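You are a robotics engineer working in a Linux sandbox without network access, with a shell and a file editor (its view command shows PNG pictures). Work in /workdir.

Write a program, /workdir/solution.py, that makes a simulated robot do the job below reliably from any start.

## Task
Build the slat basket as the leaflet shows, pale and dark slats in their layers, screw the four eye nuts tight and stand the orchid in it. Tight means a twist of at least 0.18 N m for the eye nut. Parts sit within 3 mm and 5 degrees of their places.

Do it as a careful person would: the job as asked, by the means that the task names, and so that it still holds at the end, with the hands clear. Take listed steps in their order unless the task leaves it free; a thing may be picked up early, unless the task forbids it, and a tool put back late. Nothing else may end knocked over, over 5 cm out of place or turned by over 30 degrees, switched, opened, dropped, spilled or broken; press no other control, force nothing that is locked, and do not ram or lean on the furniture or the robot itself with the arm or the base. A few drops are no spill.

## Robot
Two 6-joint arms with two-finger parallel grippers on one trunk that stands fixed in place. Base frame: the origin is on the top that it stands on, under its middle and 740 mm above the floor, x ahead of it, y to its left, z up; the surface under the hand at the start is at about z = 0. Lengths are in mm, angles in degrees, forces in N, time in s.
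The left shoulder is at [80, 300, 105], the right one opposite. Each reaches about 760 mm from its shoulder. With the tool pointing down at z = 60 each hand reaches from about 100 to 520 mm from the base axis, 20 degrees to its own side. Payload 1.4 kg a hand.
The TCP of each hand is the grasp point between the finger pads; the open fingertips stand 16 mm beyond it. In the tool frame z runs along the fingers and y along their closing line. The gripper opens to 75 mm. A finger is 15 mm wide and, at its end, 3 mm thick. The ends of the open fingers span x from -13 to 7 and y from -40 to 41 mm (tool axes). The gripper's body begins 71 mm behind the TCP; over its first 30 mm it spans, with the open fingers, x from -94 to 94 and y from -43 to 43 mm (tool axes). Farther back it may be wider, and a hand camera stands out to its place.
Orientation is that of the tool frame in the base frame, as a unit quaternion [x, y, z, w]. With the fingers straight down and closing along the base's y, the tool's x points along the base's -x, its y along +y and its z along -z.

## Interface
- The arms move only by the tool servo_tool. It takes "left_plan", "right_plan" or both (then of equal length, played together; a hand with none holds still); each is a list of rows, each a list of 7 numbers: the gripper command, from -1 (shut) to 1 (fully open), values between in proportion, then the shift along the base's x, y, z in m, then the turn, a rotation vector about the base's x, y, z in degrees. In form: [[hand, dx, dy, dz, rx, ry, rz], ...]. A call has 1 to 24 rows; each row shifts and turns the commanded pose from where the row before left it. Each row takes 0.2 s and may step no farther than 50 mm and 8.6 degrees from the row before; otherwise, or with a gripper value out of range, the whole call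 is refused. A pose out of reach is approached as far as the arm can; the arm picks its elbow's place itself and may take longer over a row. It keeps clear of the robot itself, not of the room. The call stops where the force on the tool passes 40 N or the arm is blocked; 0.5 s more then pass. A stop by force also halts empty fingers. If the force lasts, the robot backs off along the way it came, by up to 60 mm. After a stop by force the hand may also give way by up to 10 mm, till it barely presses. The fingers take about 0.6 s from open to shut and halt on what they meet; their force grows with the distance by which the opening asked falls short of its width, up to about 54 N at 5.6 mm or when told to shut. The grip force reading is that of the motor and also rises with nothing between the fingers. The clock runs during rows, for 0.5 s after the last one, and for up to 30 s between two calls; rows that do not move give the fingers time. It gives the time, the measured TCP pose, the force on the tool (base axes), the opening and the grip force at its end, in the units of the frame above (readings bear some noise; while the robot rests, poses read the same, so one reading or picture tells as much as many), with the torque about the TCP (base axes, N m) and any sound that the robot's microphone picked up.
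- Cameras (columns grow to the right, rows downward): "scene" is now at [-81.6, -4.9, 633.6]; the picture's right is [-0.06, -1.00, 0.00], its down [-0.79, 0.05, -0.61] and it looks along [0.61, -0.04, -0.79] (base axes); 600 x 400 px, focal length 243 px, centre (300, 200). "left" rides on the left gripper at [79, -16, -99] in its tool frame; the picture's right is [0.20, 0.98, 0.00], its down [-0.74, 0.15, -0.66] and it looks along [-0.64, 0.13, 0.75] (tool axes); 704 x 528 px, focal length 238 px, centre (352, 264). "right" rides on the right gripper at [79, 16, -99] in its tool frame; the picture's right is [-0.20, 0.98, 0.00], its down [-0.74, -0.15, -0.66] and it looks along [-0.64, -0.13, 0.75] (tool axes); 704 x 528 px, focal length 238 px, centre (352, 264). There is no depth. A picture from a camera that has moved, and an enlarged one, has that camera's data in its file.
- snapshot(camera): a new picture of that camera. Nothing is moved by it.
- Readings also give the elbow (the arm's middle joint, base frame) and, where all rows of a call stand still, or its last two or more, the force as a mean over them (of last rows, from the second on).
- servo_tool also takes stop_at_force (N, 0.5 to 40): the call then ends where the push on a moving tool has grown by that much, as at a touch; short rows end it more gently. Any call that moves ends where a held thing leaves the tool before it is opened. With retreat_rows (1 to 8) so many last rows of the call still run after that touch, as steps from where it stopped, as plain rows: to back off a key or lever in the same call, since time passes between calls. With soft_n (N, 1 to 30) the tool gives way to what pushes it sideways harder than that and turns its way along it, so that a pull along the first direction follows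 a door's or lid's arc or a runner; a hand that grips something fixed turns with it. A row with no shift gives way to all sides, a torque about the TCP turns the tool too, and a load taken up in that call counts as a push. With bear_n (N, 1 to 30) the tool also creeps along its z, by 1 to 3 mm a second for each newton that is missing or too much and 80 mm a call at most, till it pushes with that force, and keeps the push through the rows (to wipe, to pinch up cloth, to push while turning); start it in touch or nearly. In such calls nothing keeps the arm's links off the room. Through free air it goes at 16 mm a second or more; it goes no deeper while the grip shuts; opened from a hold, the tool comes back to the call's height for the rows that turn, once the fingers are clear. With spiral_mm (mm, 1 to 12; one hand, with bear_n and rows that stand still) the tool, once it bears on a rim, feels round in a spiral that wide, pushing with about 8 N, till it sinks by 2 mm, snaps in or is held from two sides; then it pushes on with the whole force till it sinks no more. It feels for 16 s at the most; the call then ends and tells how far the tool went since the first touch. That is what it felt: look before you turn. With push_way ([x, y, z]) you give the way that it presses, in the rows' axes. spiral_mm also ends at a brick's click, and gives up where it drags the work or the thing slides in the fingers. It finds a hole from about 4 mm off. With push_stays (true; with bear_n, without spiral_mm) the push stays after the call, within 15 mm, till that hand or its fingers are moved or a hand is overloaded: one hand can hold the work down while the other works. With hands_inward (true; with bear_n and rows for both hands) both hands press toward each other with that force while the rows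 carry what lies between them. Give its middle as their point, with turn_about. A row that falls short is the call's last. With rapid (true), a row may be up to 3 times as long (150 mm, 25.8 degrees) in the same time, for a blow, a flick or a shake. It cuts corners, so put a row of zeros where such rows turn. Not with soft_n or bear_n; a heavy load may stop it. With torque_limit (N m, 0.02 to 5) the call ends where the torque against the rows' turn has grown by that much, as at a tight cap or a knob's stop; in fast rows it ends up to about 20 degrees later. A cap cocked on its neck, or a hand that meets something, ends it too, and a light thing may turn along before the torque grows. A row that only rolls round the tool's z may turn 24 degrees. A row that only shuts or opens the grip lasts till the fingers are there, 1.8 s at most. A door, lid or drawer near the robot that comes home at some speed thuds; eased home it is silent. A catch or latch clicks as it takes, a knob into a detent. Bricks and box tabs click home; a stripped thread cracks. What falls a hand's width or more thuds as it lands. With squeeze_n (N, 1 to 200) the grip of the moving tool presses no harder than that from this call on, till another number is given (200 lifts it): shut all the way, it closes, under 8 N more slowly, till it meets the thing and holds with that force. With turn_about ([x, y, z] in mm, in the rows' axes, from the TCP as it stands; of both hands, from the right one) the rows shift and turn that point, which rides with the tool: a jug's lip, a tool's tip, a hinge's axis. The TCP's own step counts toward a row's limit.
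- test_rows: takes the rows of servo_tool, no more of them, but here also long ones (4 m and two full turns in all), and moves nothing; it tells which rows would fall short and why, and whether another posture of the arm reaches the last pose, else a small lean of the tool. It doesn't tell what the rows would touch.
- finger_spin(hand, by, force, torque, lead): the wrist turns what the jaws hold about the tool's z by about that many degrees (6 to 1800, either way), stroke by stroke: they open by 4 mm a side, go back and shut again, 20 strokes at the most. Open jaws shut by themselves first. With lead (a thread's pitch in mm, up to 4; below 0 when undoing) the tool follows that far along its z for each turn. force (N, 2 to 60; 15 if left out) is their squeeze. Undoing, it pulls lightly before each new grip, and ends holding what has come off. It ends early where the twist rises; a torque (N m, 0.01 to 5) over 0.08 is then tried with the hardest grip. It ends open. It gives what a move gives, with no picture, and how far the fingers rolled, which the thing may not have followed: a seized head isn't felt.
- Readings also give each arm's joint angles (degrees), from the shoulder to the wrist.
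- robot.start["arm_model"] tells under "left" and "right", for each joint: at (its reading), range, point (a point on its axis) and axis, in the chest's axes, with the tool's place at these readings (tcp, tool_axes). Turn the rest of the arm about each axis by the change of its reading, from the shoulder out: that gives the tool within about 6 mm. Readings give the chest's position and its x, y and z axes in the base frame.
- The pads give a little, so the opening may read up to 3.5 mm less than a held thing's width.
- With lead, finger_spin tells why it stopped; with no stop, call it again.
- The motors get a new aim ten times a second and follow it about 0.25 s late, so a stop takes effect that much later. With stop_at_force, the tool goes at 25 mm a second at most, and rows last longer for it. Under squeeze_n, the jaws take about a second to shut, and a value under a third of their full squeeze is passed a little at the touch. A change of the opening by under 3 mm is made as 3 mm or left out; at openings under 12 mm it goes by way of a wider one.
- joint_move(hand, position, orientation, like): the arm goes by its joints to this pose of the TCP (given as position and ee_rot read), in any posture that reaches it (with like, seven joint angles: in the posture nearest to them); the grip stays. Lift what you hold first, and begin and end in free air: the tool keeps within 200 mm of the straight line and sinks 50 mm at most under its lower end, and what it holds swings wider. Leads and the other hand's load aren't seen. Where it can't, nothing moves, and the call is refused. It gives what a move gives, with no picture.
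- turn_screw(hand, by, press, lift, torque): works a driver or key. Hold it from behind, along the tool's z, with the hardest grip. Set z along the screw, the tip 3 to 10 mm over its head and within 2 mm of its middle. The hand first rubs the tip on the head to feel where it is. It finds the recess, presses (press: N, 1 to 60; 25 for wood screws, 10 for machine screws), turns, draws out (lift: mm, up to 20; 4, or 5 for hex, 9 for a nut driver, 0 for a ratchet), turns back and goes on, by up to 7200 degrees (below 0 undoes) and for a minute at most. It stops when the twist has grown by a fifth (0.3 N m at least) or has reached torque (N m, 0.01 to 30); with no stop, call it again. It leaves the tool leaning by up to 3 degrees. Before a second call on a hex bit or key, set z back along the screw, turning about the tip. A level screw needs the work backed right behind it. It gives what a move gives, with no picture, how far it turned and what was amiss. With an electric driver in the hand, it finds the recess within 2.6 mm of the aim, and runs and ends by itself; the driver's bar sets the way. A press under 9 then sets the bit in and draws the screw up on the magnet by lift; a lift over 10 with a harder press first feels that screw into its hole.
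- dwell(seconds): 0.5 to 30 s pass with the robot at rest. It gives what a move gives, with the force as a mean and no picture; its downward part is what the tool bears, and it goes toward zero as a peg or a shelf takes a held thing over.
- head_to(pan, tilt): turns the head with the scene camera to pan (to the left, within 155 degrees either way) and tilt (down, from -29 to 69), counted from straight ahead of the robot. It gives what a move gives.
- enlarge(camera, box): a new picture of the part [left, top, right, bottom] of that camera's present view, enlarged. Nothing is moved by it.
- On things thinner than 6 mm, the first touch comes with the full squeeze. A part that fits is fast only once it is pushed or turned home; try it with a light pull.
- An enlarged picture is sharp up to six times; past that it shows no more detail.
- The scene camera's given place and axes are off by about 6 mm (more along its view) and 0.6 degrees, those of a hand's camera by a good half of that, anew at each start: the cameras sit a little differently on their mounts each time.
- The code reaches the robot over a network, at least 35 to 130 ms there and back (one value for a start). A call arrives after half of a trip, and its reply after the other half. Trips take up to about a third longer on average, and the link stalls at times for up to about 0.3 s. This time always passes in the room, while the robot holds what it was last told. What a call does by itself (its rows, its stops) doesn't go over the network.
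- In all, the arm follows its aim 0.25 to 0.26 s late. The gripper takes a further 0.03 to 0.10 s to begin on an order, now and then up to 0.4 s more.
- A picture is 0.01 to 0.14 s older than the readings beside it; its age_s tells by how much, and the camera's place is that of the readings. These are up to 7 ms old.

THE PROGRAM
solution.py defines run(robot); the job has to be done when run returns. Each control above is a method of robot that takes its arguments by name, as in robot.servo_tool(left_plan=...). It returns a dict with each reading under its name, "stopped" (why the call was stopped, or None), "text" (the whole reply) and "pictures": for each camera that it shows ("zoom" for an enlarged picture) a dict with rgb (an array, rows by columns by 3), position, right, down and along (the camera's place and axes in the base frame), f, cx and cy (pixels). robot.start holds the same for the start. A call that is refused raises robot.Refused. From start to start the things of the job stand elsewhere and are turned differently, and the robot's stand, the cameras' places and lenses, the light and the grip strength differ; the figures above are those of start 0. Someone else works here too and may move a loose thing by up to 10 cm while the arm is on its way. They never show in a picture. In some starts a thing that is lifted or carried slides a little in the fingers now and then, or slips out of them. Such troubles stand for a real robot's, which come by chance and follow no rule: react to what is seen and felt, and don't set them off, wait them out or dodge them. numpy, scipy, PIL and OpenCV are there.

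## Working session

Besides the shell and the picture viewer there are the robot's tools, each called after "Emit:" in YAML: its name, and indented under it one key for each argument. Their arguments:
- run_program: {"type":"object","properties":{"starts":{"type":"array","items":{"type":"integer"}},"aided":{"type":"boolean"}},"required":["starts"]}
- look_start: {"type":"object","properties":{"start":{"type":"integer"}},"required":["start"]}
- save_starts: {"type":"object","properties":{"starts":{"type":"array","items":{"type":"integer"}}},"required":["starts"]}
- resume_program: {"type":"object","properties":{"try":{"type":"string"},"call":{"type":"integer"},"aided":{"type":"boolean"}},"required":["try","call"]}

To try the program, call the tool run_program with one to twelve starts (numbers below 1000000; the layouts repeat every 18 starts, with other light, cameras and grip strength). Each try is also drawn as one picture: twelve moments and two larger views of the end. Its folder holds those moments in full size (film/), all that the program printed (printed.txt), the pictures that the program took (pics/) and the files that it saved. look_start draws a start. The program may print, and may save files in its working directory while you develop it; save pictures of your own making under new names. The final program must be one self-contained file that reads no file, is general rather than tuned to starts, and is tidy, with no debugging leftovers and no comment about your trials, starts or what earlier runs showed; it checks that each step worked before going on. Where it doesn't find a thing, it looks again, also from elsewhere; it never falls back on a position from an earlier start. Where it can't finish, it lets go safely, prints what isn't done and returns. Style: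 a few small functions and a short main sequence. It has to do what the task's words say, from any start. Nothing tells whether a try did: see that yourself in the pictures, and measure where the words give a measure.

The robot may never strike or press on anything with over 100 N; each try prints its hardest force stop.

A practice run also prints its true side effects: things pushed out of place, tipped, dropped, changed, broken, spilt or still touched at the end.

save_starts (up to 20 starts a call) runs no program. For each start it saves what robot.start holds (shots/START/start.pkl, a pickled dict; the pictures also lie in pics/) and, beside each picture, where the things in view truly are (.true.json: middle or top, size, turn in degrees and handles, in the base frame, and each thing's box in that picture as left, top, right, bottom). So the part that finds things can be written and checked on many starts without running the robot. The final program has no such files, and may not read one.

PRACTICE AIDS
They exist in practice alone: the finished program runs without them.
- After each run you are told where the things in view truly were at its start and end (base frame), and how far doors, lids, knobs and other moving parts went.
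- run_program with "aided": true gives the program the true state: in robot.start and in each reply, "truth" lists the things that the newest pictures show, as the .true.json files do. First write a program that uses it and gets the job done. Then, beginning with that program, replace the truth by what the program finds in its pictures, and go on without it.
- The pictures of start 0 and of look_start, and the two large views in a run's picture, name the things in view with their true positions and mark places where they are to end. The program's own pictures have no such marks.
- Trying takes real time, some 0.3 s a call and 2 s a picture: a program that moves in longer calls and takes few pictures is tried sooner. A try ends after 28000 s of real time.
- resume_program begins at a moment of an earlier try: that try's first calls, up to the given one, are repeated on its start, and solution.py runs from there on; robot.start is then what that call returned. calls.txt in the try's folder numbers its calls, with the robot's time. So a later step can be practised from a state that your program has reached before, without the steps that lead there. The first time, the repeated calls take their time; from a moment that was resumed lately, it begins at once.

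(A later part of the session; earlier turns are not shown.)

```bash
cd /workdir/dev; cat src/50_site.py src/60_survey.py
```

```text
# ---------------------------------------------------------------- the bench and what is on it

CELL, MAP_CORNER, MAP_SIZE = 4.0, np.array([-160.0, -1000.0]), (270, 500)
MAP = np.dstack([*np.meshgrid(*(c + CELL * np.arange(n) for c, n in zip(MAP_CORNER, MAP_SIZE)), indexing="ij"),
                 np.zeros(MAP_SIZE)])
WALL_WAYS = circle(1, 0, 120)[np.r_[-37:-22, -7:8], :2]  # the walls stand behind the bench and to its right
LEAFLET_LEAN = 0.4
PARKED = np.array([0, -15, 94, 81, 90, 0]) * DEG
HEAD_POST = (shift(-80, 0, 300), np.array([0, 0, 300.0]), 55.0)


def solid(T, box, radius=0.0):
    """An obstacle: a box in the frame T, with its corners rounded."""
    return T @ shift(*box[:3]), np.maximum(np.array(box[3:6]) - radius, 0), radius


def distances(solids, P):
    """The distance from each point to the nearest of the solids."""
    frames, halves, radii = (np.array(column) for column in zip(*solids))
    out = np.abs((P - frames[:, None, :3, 3]) @ frames[:, :3, :3]) - halves[:, None]
    return (np.linalg.norm(np.maximum(out, 0), axis=-1) + np.minimum(out.max(-1), 0) - radii[:, None]).min(0)


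def large_parts(mask, least, width):
    """The mask without what is narrower than so many cells, and without its parts under this area (mm^2)."""
    disc = cv2.getStructuringElement(cv2.MORPH_ELLIPSE, (width, width))
    _, labels, stats, _ = cv2.connectedComponentsWithStats(cv2.morphologyEx(mask.astype(np.uint8), cv2.MORPH_OPEN, disc))
    return (labels > 0) & (stats[labels, cv2.CC_STAT_AREA] * CELL ** 2 > least)


def signed_distance(mask):
    outside, inside = (cv2.distanceTransform(m.astype(np.uint8), cv2.DIST_L2, 5) for m in (~mask, mask))
    return CELL * (np.minimum(outside, 250) - inside - 0.5)


class Site:
    """The arms, the jig with what is built in it, the loose things and the fixed obstacles."""

    def __init__(self, robot):
        self.robot, self.arms = robot, [Arm(robot, hand) for hand in SIDE]
        self.calibration = Calibration(self.arms)
        self.things, self.built, self.move = [], [], None
        self.seen, self.bare = np.zeros((2, *MAP_SIZE))
        self.bench, self.room = np.zeros(MAP_SIZE, bool), np.full((2, *MAP_SIZE), 999.0, np.float32)
        self.feet = np.any([(np.abs(MAP - foot)[..., :2] < [85, 130]).all(-1) for foot in FOOT.values()], 0)
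        self.walls = np.full(len(WALL_WAYS), 9999.0)
        self.dice = np.random.default_rng(0)

    @property
    def jig(self):
        return self.calibration.jig

    @property
    def builder(self):
        """The arm that is nearer to the jig."""
        return min(self.arms, key=lambda arm: np.linalg.norm(arm.foot - self.jig[:3, 3]))

    def other(self, arm):
        return self.arms[arm is self.arms[0]]

    def unused(self, name):
        return STOCK[name] - sum(kind.name == name for kind, _ in self.built)

    def sightings(self, view, kinds, centre, radius):
        return [thing for kind in kinds if self.unused(kind.name) for thing in sightings(view, kind, centre, radius)]

    def list_things(self, found):
        """Keep of each sort as many as there should be, the best seen."""
        found = merged([t for t in found if (self.walls - WALL_WAYS @ t.pose[:2, 3]).min() > 0])
        self.things = [t for name in STOCK for t in [t for t in found if t.kind.name == name][:self.unused(name)]]

    def jig_boxes(self):
        """The jig, the basket's base and the slats laid so far, in the jig's frame."""
        laid = [np.r_[T[:3, 3], np.abs(T[:3, :3]) @ SLAT[3:], kind.tone] for kind, T in self.built if kind.tone in SLATS]
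        return np.vstack([JIG_BOXES, *laid])

    def jig_edges(self, view, X):
        return outline(view, X, self.jig_boxes(), THREADS)

    def basket_edges(self, view, X):
        return outline(view, X, self.jig_boxes(), THREADS, first=BASE_BOXES_FROM)

    def jig_solids(self):
        rods = [solid(self.jig, [x, y, z / 2, 3, 3, z / 2], 3) for x, y, z in RODS]
        nuts = [solid(self.jig @ T, box, 3) for kind, T in self.built if kind is UPRIGHT_NUT for box in NUT_PARTS]
        others = nuts + [solid(self.jig @ T, kind.box) for kind, T in self.built if kind is ORCHID]
        return [solid(self.jig, box) for box in self.jig_boxes()] + rods + others

    def arm_balls(self, arm, q=None):
        places, _, T = arm.chain(arm.joints() if q is None else q)
        hand = balls(apply(T, [[-35, 0, -90], [-20, 0, -25], [60, 0, -100], [-44, 0, -150]]), 68)
        return np.r_[link_balls(places), hand, balls([arm.foot - [0, 0, 55]], 75)]

    def obstacles(self, arm, but=None, parked=False):
        """All that an arm has to keep clear of, with the other arm as it stands or as it will be parked."""
        other, out = self.other(arm), [HEAD_POST, solid(shift(*arm.foot), [-20, 0, -95, 0, 0, 0], 55)]
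        out += [(shift(*b[:3]), np.zeros(3), b[3]) for b in self.arm_balls(other, PARKED if parked else None)]
        out += [solid(t.pose, t.kind.box, 30 * (t.kind is ORCHID)) for t in self.things if t is not but]
        return out + (self.jig_solids() if self.jig is not None else [])

    def on_bench(self, P):
        return pixels(np.uint8(self.bench), (P[:, :2] - MAP_CORNER)[None, :, ::-1] / CELL).all()

    def room_at(self, P):
        """The distance from points to the walls, to the leaflet (which leans back) and to other tall things."""
        gaps = [(self.walls - P[:, :2] @ WALL_WAYS.T).min(1)]
        for room, lean in zip(self.room, (LEAFLET_LEAN, 0)):
            gaps.append(pixels(room, (P[:, :2] - P[:, 2:] * [lean, 0] - MAP_CORNER)[None, :, ::-1] / CELL)[0])
        return np.min(gaps, 0)

    def clearance(self, arm, q, opening, solids, load=None):
        """The least distance from the arm at these joint angles, with a load (kind, pose in hand), to anything."""
        places, _, T = arm.chain(q)
        hand, links = hand_balls(arm.hand, opening), link_balls(places)[3:]
        own = np.r_[np.c_[apply(T, hand[:, :3]), hand[:, 3]], links]
        over_table = 3 + 4 * (own[:, 2] - own[:, 3]).min()
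        if load:
            own = np.r_[own, balls(apply(T @ load[1], load[0].skin), 0)]
        middle = apply(T, [-20, 0, -50])
        near = [s for s in solids if np.linalg.norm(s[0][:3, 3] - middle) < 190 + np.linalg.norm(s[1]) + s[2]]
        to_solids = min((distances(near or solids[:1], own[:, :3]) - own[:, 3]).min(),
                        (distances(solids, links[:, :3]) - links[:, 3]).min())
        return min(over_table, to_solids, (self.room_at(own[:, :3]) - own[:, 3]).min())

    def hide_robot(self, view, arm):
        for ball in self.arm_balls(self.other(arm)):
            if apply(inv(view.pose), ball[:3])[2] > 70:
                view.hide(corners(np.r_[ball[:3], np.full(3, 0.8 * ball[3])]))
        for each in self.arms:
            view.hide(corners(np.r_[each.foot[:2], 0, 55, 118, 4]))

    def hide_jig(self, view):
        for T, half, radius in self.jig_solids():
            view.hide(apply(T, corners(np.r_[0, 0, 0, half + radius])), 2)

    def chart(self, lens, bare):
        """Note where a picture shows the bench bare, and with that how far off the walls are at the least."""
        uv = lens.spots(MAP)
        shown = lens.shows(uv) & (np.linalg.norm(MAP - lens.pose[:3, 3], axis=-1) < 2.8 * lens.pose[2, 3])
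        self.seen += shown
        self.bare += shown & (pixels(bare, uv) > 0)
        self.bench = large_parts(self.bare > 0.3 * self.seen, 9000, 5)
        self.walls = (MAP[self.bench | self.feet][:, :2] @ WALL_WAYS.T).max(0)

    def chart_tall_things(self):
        """What hides the bench from nearly all sides is tall, and the largest such thing is the leaflet."""
        hull = cv2.convexHull(np.argwhere(self.bench)[:, ::-1].astype(np.int32))
        self.bench = (cv2.fillConvexPoly(np.zeros(MAP_SIZE, np.uint8), hull, 1) > 0) & ~self.feet
        tall = large_parts(self.bench & (MAP[..., 0] > 150) & (self.bare < 0.3 * self.seen), 900, 7)
        leaflet = large_parts(tall, 30000, 1)
        self.room = np.array([signed_distance(leaflet), signed_distance(tall & ~leaflet)])


# ---------------------------------------------------------------- getting about

def posture(arm, azimuth, lift, tilt):
    """Joint angles that hold the hand as high as it goes with this lean of the upper arm and tilt of the tool."""
    return DEG * np.array([-SIDE[arm.hand] * azimuth, lift, 99 - tilt - lift, 81, 90, 0])


def azimuth_of(arm, point):
    return np.arctan2(*(point - arm.foot)[1::-1]) / DEG


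def check_route(site, arm, stations, solids, ends):
    """Close waypoints along the stations and their clearances, or None where the way gets too tight."""
    legs = [np.linspace(a, b, int(np.abs((b - a) * [450, 450, 450, 280, 220, 130]).max() / 14) + 2)[1:]
            for a, b in zip(stations, stations[1:])]
    waypoints, gaps = np.concatenate(legs), {}
    for k in site.dice.permutation(len(waypoints)):
        gaps[k] = site.clearance(arm, waypoints[k], arm.value("width"), solids, arm.held)
        T = arm.fk(waypoints[k])
        if gaps[k] < min(22, *(gap - 1.5 + 0.12 * apart(T, end) for gap, end in ends)):
            return None
    return waypoints, np.array([gaps[k] for k in range(len(waypoints))])


def detours(site, arm, start, goal):
    """Lists of stations from start to goal, roughly the shortest first."""
    def raised(q, share):
        return q + share * np.r_[0, (posture(arm, 0, -10, 22) - q)[1:4], 0, 0]

    yield [start, goal]
    for a, b in sorted(grid(*2 * [(0, 0.15, 0.3, 0.6, 1)]).tolist(), key=sum)[1:]:
        yield [start, raised(start, a), raised(goal, b), goal]
    for _ in range(150):
        a, b = (raised(q, site.dice.uniform(0, 0.4)) + site.dice.normal(0, 7 * DEG, 6) for q in (start, goal))
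        if min(arm.leeway(a), arm.leeway(b)) > 1:
            yield [start, a, raised(a, 0.8), raised(b, 0.8), b, goal]


def travel(site, arm, goal):
    """Take the arm to these joint angles, clear of everything and the slower the nearer things are."""
    start, solids = arm.joints(), site.obstacles(arm)
    ends = [(site.clearance(arm, q, arm.value("width"), solids, arm.held), arm.fk(q)) for q in (start, goal)]
    for stations in detours(site, arm, start, goal):
        route = check_route(site, arm, stations, solids, ends)
        if route:
            gaps = np.pad(route[1], 3, "edge")
            return arm.follow(route[0], np.clip([0.6 * gaps[k:k + 7].min() for k in range(len(route[0]))], 6, 36))
    raise Mishap(f"no clear way was found for the {arm.hand} arm")


def park(site, arm):
    if np.abs(arm.joints() - PARKED).max() > 4 * DEG:
        travel(site, arm, PARKED)


# ---------------------------------------------------------------- looking round

JIG_HULL = np.r_[corners(JIG_BOXES[0]), RODS]


def rise(site, arm):
    """Leave the start pose upward and back, before anything is known of the bench."""
    azimuth = azimuth_of(arm, arm.chain(arm.joints())[0][4])
    arm.straight(shift(z=20) @ arm.where())
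    for goal in (posture(arm, azimuth, 10, 22), posture(arm, azimuth, -15, 20), PARKED):
        arm.follow(np.linspace(arm.joints(), goal, 8)[1:], 25)


def board_guesses(view):
    """Poses of the jig from the large wooden patches of a view, allowing for a camera that is some degrees off."""
    uv = view.spots(MAP)
    shown = view.shows(uv) & (np.linalg.norm(MAP - view.pose[:3, 3], axis=-1) < 2.8 * view.pose[2, 3])
    wood = cv2.blur((shown * (view.tone(PALE, uv) + view.tone(DARK, uv))).astype(np.float32), (5, 5)) > 0.6
    patches = cv2.morphologyEx(wood.astype(np.uint8), cv2.MORPH_OPEN, cv2.getStructuringElement(cv2.MORPH_ELLIPSE, (19, 19)))
    for contour in cv2.findContours(patches, cv2.RETR_EXTERNAL, cv2.CHAIN_APPROX_SIMPLE)[0]:
        middle, size, angle = cv2.minAreaRect(MAP[contour[:, 0, 1], contour[:, 0, 0], :2].astype(np.float32))
        if 140 < min(size) and max(size) < 360:
            for quarter, turn, far in grid((0, 90), (-6, 0, 6), (0.9, 1, 1.1)):
                X = inv(view.pose) @ level(*middle, 0, ((angle + quarter + 90) % 180 - 90 + turn) * DEG)
                yield view.pose @ pose(X[:3, :3], far * X[:3, 3])


def find_jig(site, arm):
    """Look round till the jig shows, and take the arm's first bearing from it."""
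    for azimuth, lift, tilt in ((25, -5, 22), (50, 5, 26), (5, -5, 22), (35, 12, 32), (65, 5, 26), (25, -15, 14)):
        travel(site, arm, posture(arm, -SIDE[arm.hand] * azimuth, lift, tilt))
        view = arm.look()
        site.hide_robot(view, arm)
        guesses = [slide(view, guess, site.jig_edges, 14) for guess in board_guesses(view)]
        if not guesses:
            continue
        fit = best_fit(view, guesses, site.jig_edges, spread(20, 6), (8, 8, 5, 4, 2))
        say("find_jig", arm.hand, azimuth, fit.share, fit.count, fit.pose[:3, 3])  #DBG
        if fit.share > 0.5:
            if site.jig is not None and np.cos(heading(fit.pose) - heading(site.jig)) < 0:
                fit.pose = fit.pose @ level(0, 0, 0, np.pi)
            view = arm.look(apply(fit.pose, JIG_HULL))
            fit = Fit(view, fit.pose, site.jig_edges, spread(10, 4), (6, 4, 3, 2))
            if fit.share > 0.55:
                return site.calibration.add(arm, fit, rounds=5)
    raise Mishap(f"the {arm.hand} hand's camera did not find the jig")


def calibration_postures(site, arm, count):
    """Postures that differ widely, stay near the shoulder and well above the bench, and show the jig."""
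    solids, options = site.obstacles(arm), []
    marks = apply(site.jig, grid(*2 * [(-100, -50, 0, 50, 100)], [10]))
    for _ in range(1500):
        swing, r, z, yaw, tilt, lean = site.dice.uniform([-8, 200, 190, -80, 5, -25], [75, 370, 300, 80, 45, 25])
        T = level(*arm.foot[:2], 0, -SIDE[arm.hand] * swing * DEG) @ pose(pointing(yaw, tilt, lean), (r, 0, z))
        q = arm.ik(T)
        if len(options) < 90 and arm.leeway(q) > 3 and q[1] > -18 * DEG:
            lens = arm.lens(T, OPEN)
            if lens.shows(lens.spots(marks), 25).mean() > 0.7 and site.clearance(arm, q, OPEN, solids) > 45:
                options.append(q)
    chosen = [arm.joints()]
    for _ in range(count if options else 0):
        chosen.append(max(options, key=lambda q: min(np.linalg.norm((q - c) * [2.5, 2, 2, 2, 1.5, 1]) for c in chosen)))
    return chosen[1:]


def calibrate(site, arm):
    """Learn the arm's errors from views of the jig, and its camera's place from the fingertips."""
    box, tip_pictures, good = arm.zoom_box(pose(), fingertips(arm), 36), [], 0
    for q in calibration_postures(site, arm, 11):
        travel(site, arm, q)
        tip_pictures.append(arm.shoot(box))
        view = arm.look(apply(site.jig, JIG_HULL), 35 if good < 5 else 12)
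        guess = slide(view, site.jig, site.jig_edges, 40 if good < 5 else 16)
        fit = Fit(view, guess, site.jig_edges, spread(10, 4), (12, 10, 8, 5, 3, 2))
        say("  cal", arm.hand, round(fit.share, 2), fit.count, twist(inv(site.jig) @ fit.pose) / [1, 1, 1, DEG, DEG, DEG])  #DBG
        if fit.share > 0.55:
            site.calibration.add(arm, fit, rounds=3)
            good += 1
    if good < 4:
        raise Mishap(f"the {arm.hand} hand's camera saw too little of the jig")
    learn_fingertips(arm, tip_pictures)
    for _ in range(3):
        site.calibration.improve()


def sweep(site, arm, stagger):
    """Views of the bench from near and from high postures, swinging only as far as it is known to be clear."""
    h, w = arm.picture["rgb"].shape[:2]
    far_part = np.array([[0.24 * w, 0.06 * h], [0.76 * w, 0.58 * h]])
    outward = SIDE[arm.hand] * np.array([0, 25, 50, 75, 100, -25, -50, -72]) + stagger
    park(site, site.other(arm))
    for k, azimuth in enumerate(outward):
        for lift, tilt, part in ((-15, 13, None), (8, 30, far_part))[k % 2 * (k < 5):]:
            q = posture(arm, azimuth, lift, tilt)
            if k == 0 or site.clearance(arm, q, OPEN, site.obstacles(arm)) > 20:
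                travel(site, arm, q)
                view = arm.look(None if part is None else arm.lens(arm.where(), OPEN).ground(part, 0), 0)
                site.hide_robot(view, arm)
                site.hide_jig(view)
                yield view


def take_stock(site, views):
    """List the loose things that these views show, and chart the bench."""
    found, charts = [], []
    for view in views:
        found += site.sightings(view, AS_SUPPLIED, view.pose[:2, 3], 700)
        charts.append((view.lens(), np.uint8(cv2.blur(view.like[..., TABLE], (4, 4)) > 0.8)))
        site.chart(*charts[-1])
        DEV.keep("survey", [view])  #DBG
    site.list_things(found)
    site.seen[:] = site.bare[:] = 0
    for lens, bare in charts:
        for thing in site.things:
            lens.hide(apply(thing.pose, corners(thing.kind.box)), 8)
        site.chart(lens, bare)
    site.chart_tall_things()


def survey(site, stagger=0):
    """Look over the whole bench with both hands."""
    take_stock(site, (view for arm in site.arms for view in sweep(site, arm, stagger)))
```

```bash
cd /workdir/dev; cat src/70_handling.py src/80_basket.py
```

```text
# ---------------------------------------------------------------- grips and where to use them

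class Grip:
    """A way to hold a thing: the tool's pose in the thing's frame, the jaws' openings and what speaks against it.

    With a lean, the tool comes rolled a little about the thing, which squares up as the jaws shut.
    askew is the pose, off the one it settles in, in which the thing is let go.
    turns are those about the thing's z that leave it looking the same."""

    def __init__(self, tool, opening, width, cost, lean=0.0, askew=pose(), turns=(0, 180)):
        self.tool, self.opening, self.width, self.cost, self.askew = tool, opening, width, cost, askew
        self.coming = shift(z=abs(lean) * DEG * opening / 2) @ pose(rx(lean * DEG)) @ tool
        self.turns = [level(0, 0, 0, turn * DEG) for turn in turns]


def pinching(point, yaw, tilt):
    """The tool's pose with the fingertips' lowest edge at this point."""
    R = pointing(yaw, tilt)
    return pose(R, point - R @ [FINGER[0, 2 if tilt > 0 else 1], 0, TIP])


def slat_grips():
    for along, tilt, lean, (height, opening, cost) in itertools.product(
            (0, -20, 20, -40, 40, -58, 58, -72, 76), (0, 8, 14, 20, 26, 32, 40), (0, -7, 7, -14, 14),
            ((-3.5, 36, 0), (-3.5, 28, 0.7), (2.5, 28, 3.5))):
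        cost += (along / 40) ** 2 + abs(tilt - 20) / 15 + abs(lean) / 4
        yield Grip(pinching((along, 0, height), 0, tilt), opening, 17.2, cost, lean)


def righting_grips():
    """Across the ring of a lying nut, tilted so far that tilting as far the other way stands it nearly upright."""
    for tilt, back, way, (opening, cost) in itertools.product((45, 40), (45, 40), (1, -1), ((46, 0), (38, 1))):
        tool = inv(NUT.rest) @ level(0, 0, 0, (way < 0) * np.pi) @ pinching((way, 0, 1.0), 0, way * tilt)
        side, left_over = np.sign(tool[1, 2]), (102 - tilt - back) * DEG
        rim = shift(0, side * COLLAR, NUT_FOOT)
        yield Grip(tool, opening, 27.0, cost + (90 - tilt - back) / 4, askew=rim @ pose(rx(-side * left_over)) @ inv(rim))


def lying_nut_grips():
    """Across the ring, across the collar, or from the ring's top to the collar's foot."""
    ring = [((0, 0, 1), yaw, 0, 27.0, abs(yaw) / 30) for yaw in (0, -15, 15, -30, 30)]
    collar = [((20, 0, 3), yaw, lean, 18.0, 1 + abs(yaw) / 15 + abs(lean) / 15)
              for yaw in (0, -12, 12) for lean in (0, -10, 10, -20, 20)]
    length = [((6, 0, 1), 90 + yaw, 0, 39.5, 2.5 + abs(yaw) / 15) for yaw in (0, -15, 15)]
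    for (point, yaw, lean, width, cost), half, tilt, (room, more) in itertools.product(
            ring + collar + length, (0, 180), (10, 18, 25, 32, 40, 46), ((19, 0), (10, 1))):
        frame = level(*point, (yaw + half) * DEG) @ shift(z=6) @ pose(rx(lean * DEG)) @ shift(z=abs(lean) / 10 - 6)
        yield Grip(inv(NUT.rest) @ frame @ pinching((tilt / 8 - 5, 0, 0), 0, tilt), width + room, width, cost + more + tilt / 40)


def upright_nut_grips():
    """By the faces of the ring; a quarter turn on, the same grip takes the ring by its edges."""
    for tilt in (20, 24, 28, 32, 35):
        yield Grip(pinching((-2, 0, -6), 0, tilt), 22, 5.4, abs(tilt - 26) / 8)


def pot_grips():
    """With the fingers' ends on the pot's rim, which keeps the palm off the leaves."""
    for tilt in (22, 26, 30, 35, 42, 50, 57):
        tool = pose(pointing(0, tilt), (0, 0, POT_HEIGHT - 4)) @ shift(1, 0, -6)
        yield Grip(tool, 64, 50.5, abs(tilt - 30) / 15, turns=range(0, 360, 9))


def cheapest_first(grips):
    return sorted(grips, key=lambda grip: grip.cost)


GRIPS = {**dict.fromkeys(SLATS.values(), cheapest_first(slat_grips())), NUT: cheapest_first(righting_grips()),
         UPRIGHT_NUT: cheapest_first(upright_nut_grips()), ORCHID: cheapest_first(pot_grips())}
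RELAY_GRIPS = {**GRIPS, NUT: cheapest_first(lying_nut_grips())}


def strain(slack, ample, least):
    """A cost that grows as a margin shrinks from ample to the least that will do."""
    return np.inf if slack < least else 3 * max((ample - slack) / (ample - least), 0) ** 2


class Way:
    """How the hand comes to a spot: the thing's turn there, and the tool's poses at the way's top and at its end."""

    def __init__(self, cost=np.inf, turn=None, top=None, end=None):
        self.cost, self.turn, self.top, self.end = cost, turn, top, end


class Spot:
    """Where a thing lies or is to go. The hand comes in from rise above; the thing may be let go drop above it."""

    def __init__(self, kind, T, thing=None, rise=None, slant=None, drop=0, cost=0.0):
        self.kind, self.pose, self.thing, self.drop, self.cost = kind, T, thing, drop, cost
        self.rise = rise or (40.0 if kind.tone in SLATS else 60.0)
        self.slant = (6.0 if kind is ORCHID else 0.6) if slant is None else slant
        self.known, self.solids = {}, {}

    def clearance(self, site, arm, T, opening):
        if arm not in self.solids:
            self.solids[arm] = site.obstacles(arm, self.thing, parked=True)
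        return site.clearance(arm, arm.ik(T), opening, self.solids[arm])

    def ways(self, site, arm, grip):
        for turn in grip.turns:
            T = self.pose @ turn @ (grip.coming if self.thing else grip.askew @ grip.tool)
            top = shift(*self.rise * unit(AXES[2] - self.slant * T[:3, 2])) @ T
            q = arm.ik(T)
            cost = self.cost + strain(min(arm.leeway(q), arm.leeway(arm.ik(top))), 14, 2) + 0.1 * q[5] ** 2
            for drop in range(0, self.drop + 1, 5) if cost < np.inf else ():
                end = shift(z=drop) @ T
                gap = self.clearance(site, arm, end, grip.opening)
                if gap > 1.5:
                    gap = min(gap, self.clearance(site, arm, between(end, top, 0.5), grip.opening),
                              self.clearance(site, arm, top, OPEN if self.thing else grip.opening) - 3)
                    yield Way(cost + drop / 10 + strain(gap, 8, 1.5), turn, top, end)

    def way(self, site, arm, grip):
        """The best way in with this grip. Where grips have failed, chance has a say, so that others get tried."""
        if (arm, grip) not in self.known:
            self.known[arm, grip] = min(self.ways(site, arm, grip), key=lambda way: way.cost, default=Way())
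            if self.thing and self.thing.failures:
                self.known[arm, grip].cost += site.dice.uniform(0, 3)
        return self.known[arm, grip]


class Move:
    """A thing's passage in one grip from a source to a target, and the hand's ways to these."""

    def __init__(self, site, arm, grip, source, target):
        self.arm, self.grip, self.source, self.target = arm, grip, source, target
        self.take, self.give = source.way(site, arm, grip), target.way(site, arm, grip)
        self.cost = grip.cost + self.take.cost + self.give.cost


def best_move(site, grips, sources, targets, limit):
    """The cheapest way under this limit to take a thing from one of the sources to one of the targets, if any."""
    best = None
    for grip, arm, source, target in itertools.product(grips, site.arms, sources, targets):
        cost = grip.cost
        if cost >= limit:
            break
        for spot in (source, target) if len(sources) < len(targets) else (target, source):
            near = cost + spot.cost < limit and np.linalg.norm(spot.pose[:2, 3] - arm.foot[:2]) < 720
            cost += spot.way(site, arm, grip).cost if near else np.inf
        if cost < limit:
            best, limit = Move(site, arm, grip, source, target), cost - 0.3
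    return best


def free_spots(site, kind, yaws):
    """Clear places on the bench for a thing, those first that the builder reaches best."""
    arm, solids, spots = site.builder, site.obstacles(site.builder, parked=True), []
    for azimuth, radius, yaw in grid(range(-90, 91, 8), range(220, 441, 30), yaws):
        T = level(*arm.foot[:2], 0, azimuth * DEG) @ level(radius, 0, 0, yaw * DEG) @ kind.rest
        skin = apply(T, kind.skin[::len(kind.skin) // 60 + 1])
        gap = min(distances(solids, skin).min(), site.room_at(skin).min() - 40)
        if gap > 14 and skin[:, 0].min() > 70 and site.on_bench(skin):
            cost = abs(radius - 320) / 100 + abs(yaw) / 60 + abs(azimuth) / 100 + strain(gap, 35, 14) / 2
            spots.append(Spot(kind, T, cost=cost))
    return sorted(spots, key=lambda spot: spot.cost)


def onward(spot):
    """A free spot as it will be with its thing on it."""
    return Spot(spot.kind, spot.pose, Thing(spot.kind, spot.pose))


def relay(site, kind, sources, targets, limit):
    """A move to a spot from where a target can be reached under the limit, or else to a handier spot."""
    first = None
    for yaws in ((0, -30, 30, -60, 60), (-100, 100, -140, 140, 180)):
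        spots = free_spots(site, kind, yaws)
        for _ in range(12):
            move = best_move(site, RELAY_GRIPS[kind], sources, spots, 14)
            if not move:
                break
            if best_move(site, GRIPS[kind], [onward(move.target)], targets, limit):
                return move
            first = first or move
            spots.remove(move.target)
    return best_move(site, GRIPS[kind], sources, targets, 16) or first


def plan(site, kind, targets):
    """The next move that brings a thing of this kind to a target, or else to a spot from where that can be done."""
    things = sorted((t for t in site.things if t.kind is kind), key=lambda t: apart(t.pose, shift(*site.builder.foot)))
    sources = [Spot(kind, t.pose, t, cost=k / 10 + t.failures) for k, t in enumerate(things)]
    ideal = min((grip.cost + target.way(site, arm, grip).cost
                 for grip in GRIPS[kind][:400] for arm in site.arms for target in targets[:8]), default=np.inf)
    if not sources or ideal == np.inf:
        raise Mishap(f"the {kind.name}'s place is out of reach" if sources else f"no {kind.name} was found")
    move = best_move(site, GRIPS[kind], sources, targets, ideal + 3) or relay(site, kind, sources, targets, ideal + 2.7)
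    if not move:
        raise Mishap(f"no {kind.name} can be gripped")
    return move


# ---------------------------------------------------------------- picking up and putting down

def refresh(site, view, centre):
    """Bring the list of loose things up to date from a close view of the bench round this centre."""
    site.hide_jig(view)
    found = site.sightings(view, KINDS, centre, 170)
    say("  seen", [(t.kind.name[:4] + "^" * (t.kind is UPRIGHT_NUT), t.pose[:2, 3].round().tolist(), round(float(t.score), 2)) for t in found])  #DBG
    found, kept = merged(found), []
    for old in site.things:
        uv = view.spots(apply(old.pose @ inv(old.kind.rest), old.kind.inside))
        same = [t for t in found if t.kind.name == old.kind.name and apart(t.pose, old.pose) < 22]
        for thing in same:
            thing.failures, thing.score = old.failures, max(thing.score, old.score)
        if not same and np.mean(view.shows(uv) * (view.tone(TABLE, uv) > 0.6)) < 0.6:
            kept.append(old)
    site.list_things(found + kept)


def confirm(site, move):
    """Look at the thing from just above. Gives the move for what was seen, if it still holds."""
    arm, old = move.arm, move.source.thing
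    park(site, site.other(arm))
    if arm.opening < OPEN:
        arm.set_jaws(OPEN)
    travel(site, arm, arm.ik(move.take.top))
    view = arm.look()
    refresh(site, view, old.pose[:2, 3])
    for thing in site.things:
        if thing is not old and thing.kind is old.kind and apart(thing.pose, old.pose) < 22:
            move = Move(site, arm, move.grip, Spot(thing.kind, thing.kind.closely(view, thing.pose), thing), move.target)
            say(" confirm", thing.score, move.source.pose[:3, 3] - old.pose[:3, 3], move.source.pose[2, 3], move.take.cost)  #DBG
            top, here = move.take.top, arm.where()
            return move if move.cost < np.inf and apart(top, here) < 25 and turned(top, here) < 25 * DEG else None
    old.failures += 1
    return None


def measure_held(arm):
    """Find how the held thing sits in the hand."""
    kind, seat = arm.held
    T, prior = arm.where(), spread([4, 0.5, 2.5], [1, 2, 1])
    fit = Fit(arm.look(apply(T @ seat, corners(kind.box)), 25), T @ seat, kind.edges, prior, (16, 12, 8, 5, 3))
    say(" held", round(fit.share, 2), fit.count, twist(inv(T @ seat) @ fit.pose) / [1, 1, 1, DEG, DEG, DEG])  #DBG
    if fit.share > 0.4:
        arm.held = kind, inv(T) @ fit.pose


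def pick_up(site, move):
    """Take the thing and lift it. Tells whether it is in the hand."""
    arm, grip, thing, top, T = move.arm, move.grip, move.source.thing, move.take.top, move.take.end
    arm.set_jaws(grip.opening)
    arm.arrive(between(top, T, 0.55), 1.5, tries=3)
    arm.settle(T, 4.0, 1.8)
    off = arm.where()[:3, 3] - T[:3, 3]
    width = arm.set_jaws(0.0) if np.linalg.norm(off) < 4 else 0.0
    say(" pick", arm.hand, off, width)  #DBG
    if abs(width - grip.width) > 2.5:
        thing.failures += 1
        arm.set_jaws(grip.opening)
        arm.straight(top, 6.0)
        return False
    site.things.remove(thing)
    site.move, arm.held = move, (thing.kind, inv(grip.tool))
    arm.follow([arm.ik(shift(z=8) @ T), arm.ik(top)], [3, 7])
    if thing.kind is not NUT:
        measure_held(arm)
    return True


def let_go(arm, opening, away):
    arm.held = None
    arm.set_jaws(opening)
    arm.straight(away, 7.0)


def put_down(site, move, spot, way):
    """Set the held thing down on a spot of the bench."""
    arm = move.arm
    T = way.end @ inv(move.grip.tool) @ inv(arm.held[1])
    travel(site, arm, arm.ik(way.top))
    arm.arrive(between(way.top, T, 0.6), 1.5, tries=2)
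    arm.settle(T, 3.0, 1.8)
    site.things.append(Thing(spot.kind, spot.pose))
    let_go(arm, move.grip.opening, way.top)


def shift_aside(site, move):
    """Carry out a move to a spot of the bench, if the thing is where it was and can be gripped."""
    move = confirm(site, move)
    if move and pick_up(site, move):
        put_down(site, move, move.target, move.give)


def fetch(site, kind, targets):
    """Get a thing of this kind into a hand, in a grip that suits one of the targets; gives that move."""
    for _ in range(12):
        move = plan(site, kind, targets)
        say("move", kind.name, move.arm.hand, move.cost, move.source.pose[:2, 3], move.target.pose[:3, 3], twist(move.grip.tool)[[0, 2]], np.arccos(-move.take.end[2, 2]) / DEG, move.grip.width, move.target in targets)  #DBG
        if move.target not in targets:
            shift_aside(site, move)
        elif (move := confirm(site, move)) and pick_up(site, move):
            return move
    raise Mishap(f"no {kind.name} could be fetched")


# ---------------------------------------------------------------- the slats

LAYERS = (PALE, PALE, DARK, DARK, PALE, PALE, DARK)
HOLES = grid((-ROD_PLACE, ROD_PLACE), [0], [-SLAT[5]])
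SEARCH = np.r_[np.zeros((2, 2)), circle(2.5, 0, 6)[:, :2], circle(4.5, 0, 8)[:, :2]]


def slat_places():
    """The slats' kinds and poses in the jig's frame, from the bottom up."""
    for layer, tone in enumerate(LAYERS):
        for side in (1, -1):
            yield SLATS[tone], level(0, 0, FLOOR_TOP + PITCH_OF_LAYERS * (layer - 0.5), -layer % 2 * np.pi / 2) @ shift(y=-side * ROD_PLACE)


def walled_in(site, thing):
    """Whether the finished basket would keep the hands off a thing."""
    later, spot = copy.copy(site), Spot(thing.kind, thing.pose, thing)
    later.built = [*slat_places(), *((UPRIGHT_NUT, shift(*rod) @ level(0, 0, 17, a)) for rod in RODS for a in (0, np.pi / 2))]
    later.things = []
    return not any(grip.cost + spot.way(later, arm, grip).cost < 5.5 for grip in RELAY_GRIPS[thing.kind] for arm in site.arms)


def make_room(site):
    """Move out what the basket is going to wall in, as far as it can be gripped by now."""
    for thing in [t for t in site.things if apart(t.pose, site.jig) < 280 and t.failures < 4]:
        thing = min(site.things, key=lambda t: apart(t.pose, thing.pose))
        if walled_in(site, thing):
            spots = (spot for spot in free_spots(site, thing.kind, range(-180, 180, 30))
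                     if not walled_in(site, onward(spot).thing))
            move = best_move(site, RELAY_GRIPS[thing.kind], [Spot(thing.kind, thing.pose, thing)],
                             list(itertools.islice(spots, 300)), 7 + len(site.built))
            say("walled in", thing.kind.name, thing.pose[:2, 3], move and (move.arm.hand, move.cost, move.target.pose[:2, 3], move.grip.width))  #DBG
            if move:
                shift_aside(site, move)


def sight_basket(site, arm):
    """Where the basket stands for this arm in its present posture; it has some play in the jig."""
    view = arm.look()
    site.hide_robot(view, arm)
    if arm.held:
        view.hide(apply(arm.where() @ arm.held[1], corners(arm.held[0].box)), 3)
    jig = Fit(view, site.jig, site.jig_edges, spread(4, 1.5), (6, 4, 3, 2))
    basket = Fit(view, jig.pose, site.basket_edges, spread([1.5, 1.5, 0.3], [0.1, 0.1, 0.6]), (4, 3, 2))
    say(" sight", jig.share, jig.count, twist(inv(site.jig) @ jig.pose) / [1, 1, 1, DEG, DEG, DEG], basket.share, basket.count, twist(inv(jig.pose) @ basket.pose) / [1, 1, 1, DEG, DEG, DEG])  #DBG
    return site.jig if jig.share < 0.5 else jig.pose if basket.share < 0.5 else basket.pose


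def thread_slat(site, arm, place):
    """Bring the held slat's holes onto the rods. Gives the tool's pose for the slat in its place."""
    def tool(height):
        return basket @ shift(z=height + SLAT[5] - place[2, 3]) @ place @ inv(arm.held[1])

    holes, basket = apply(arm.held[1], HOLES), sight_basket(site, arm)
    arm.arrive(tool(ROD_TOP + 6), 2.0, holes, 2)
    for aside in SEARCH:
        basket = sight_basket(site, arm) @ shift(*aside)
        arm.arrive(tool(ROD_TOP + 5), 1.0, holes, 5)
        arm.straight(tool(ROD_TOP - 14), 1.5)
        lag = arm.where()[2, 3] - tool(ROD_TOP - 14)[2, 3]
        say(" probe", aside, lag, arm.value("contact_force"), (apply(arm.where(), holes) - apply(tool(ROD_TOP - 14), holes)).ravel())  #DBG
        if lag < 7.5:
            return tool(place[2, 3] - SLAT[5])
        arm.straight(tool(ROD_TOP + 9), 4.0)
    raise Mishap("a slat would not go onto the rods")


def lay_slat(site, kind, place):
    spot = Spot(kind, site.jig @ place, rise=ROD_TOP + SLAT[5] + 16 - place[2, 3], slant=0, drop=30)
    move = fetch(site, kind, [spot])
    arm, way = move.arm, move.give
    drop = way.end[2, 3] - (spot.pose @ way.turn @ move.grip.tool)[2, 3]
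    travel(site, arm, arm.ik(way.top))
    seated = shift(z=drop) @ thread_slat(site, arm, place @ way.turn)
    if seated[2, 3] < arm.where()[2, 3]:
        arm.straight(seated, 5.0, stop_at_force=20)
    say(" down", drop, arm.where()[:3, 3] - seated[:3, 3], arm.value("contact_force"))  #DBG
    site.built.append((kind, place))
    let_go(arm, move.grip.opening, shift(z=way.top[2, 3] - seated[2, 3]) @ seated)
    sight_basket(site, arm)
```

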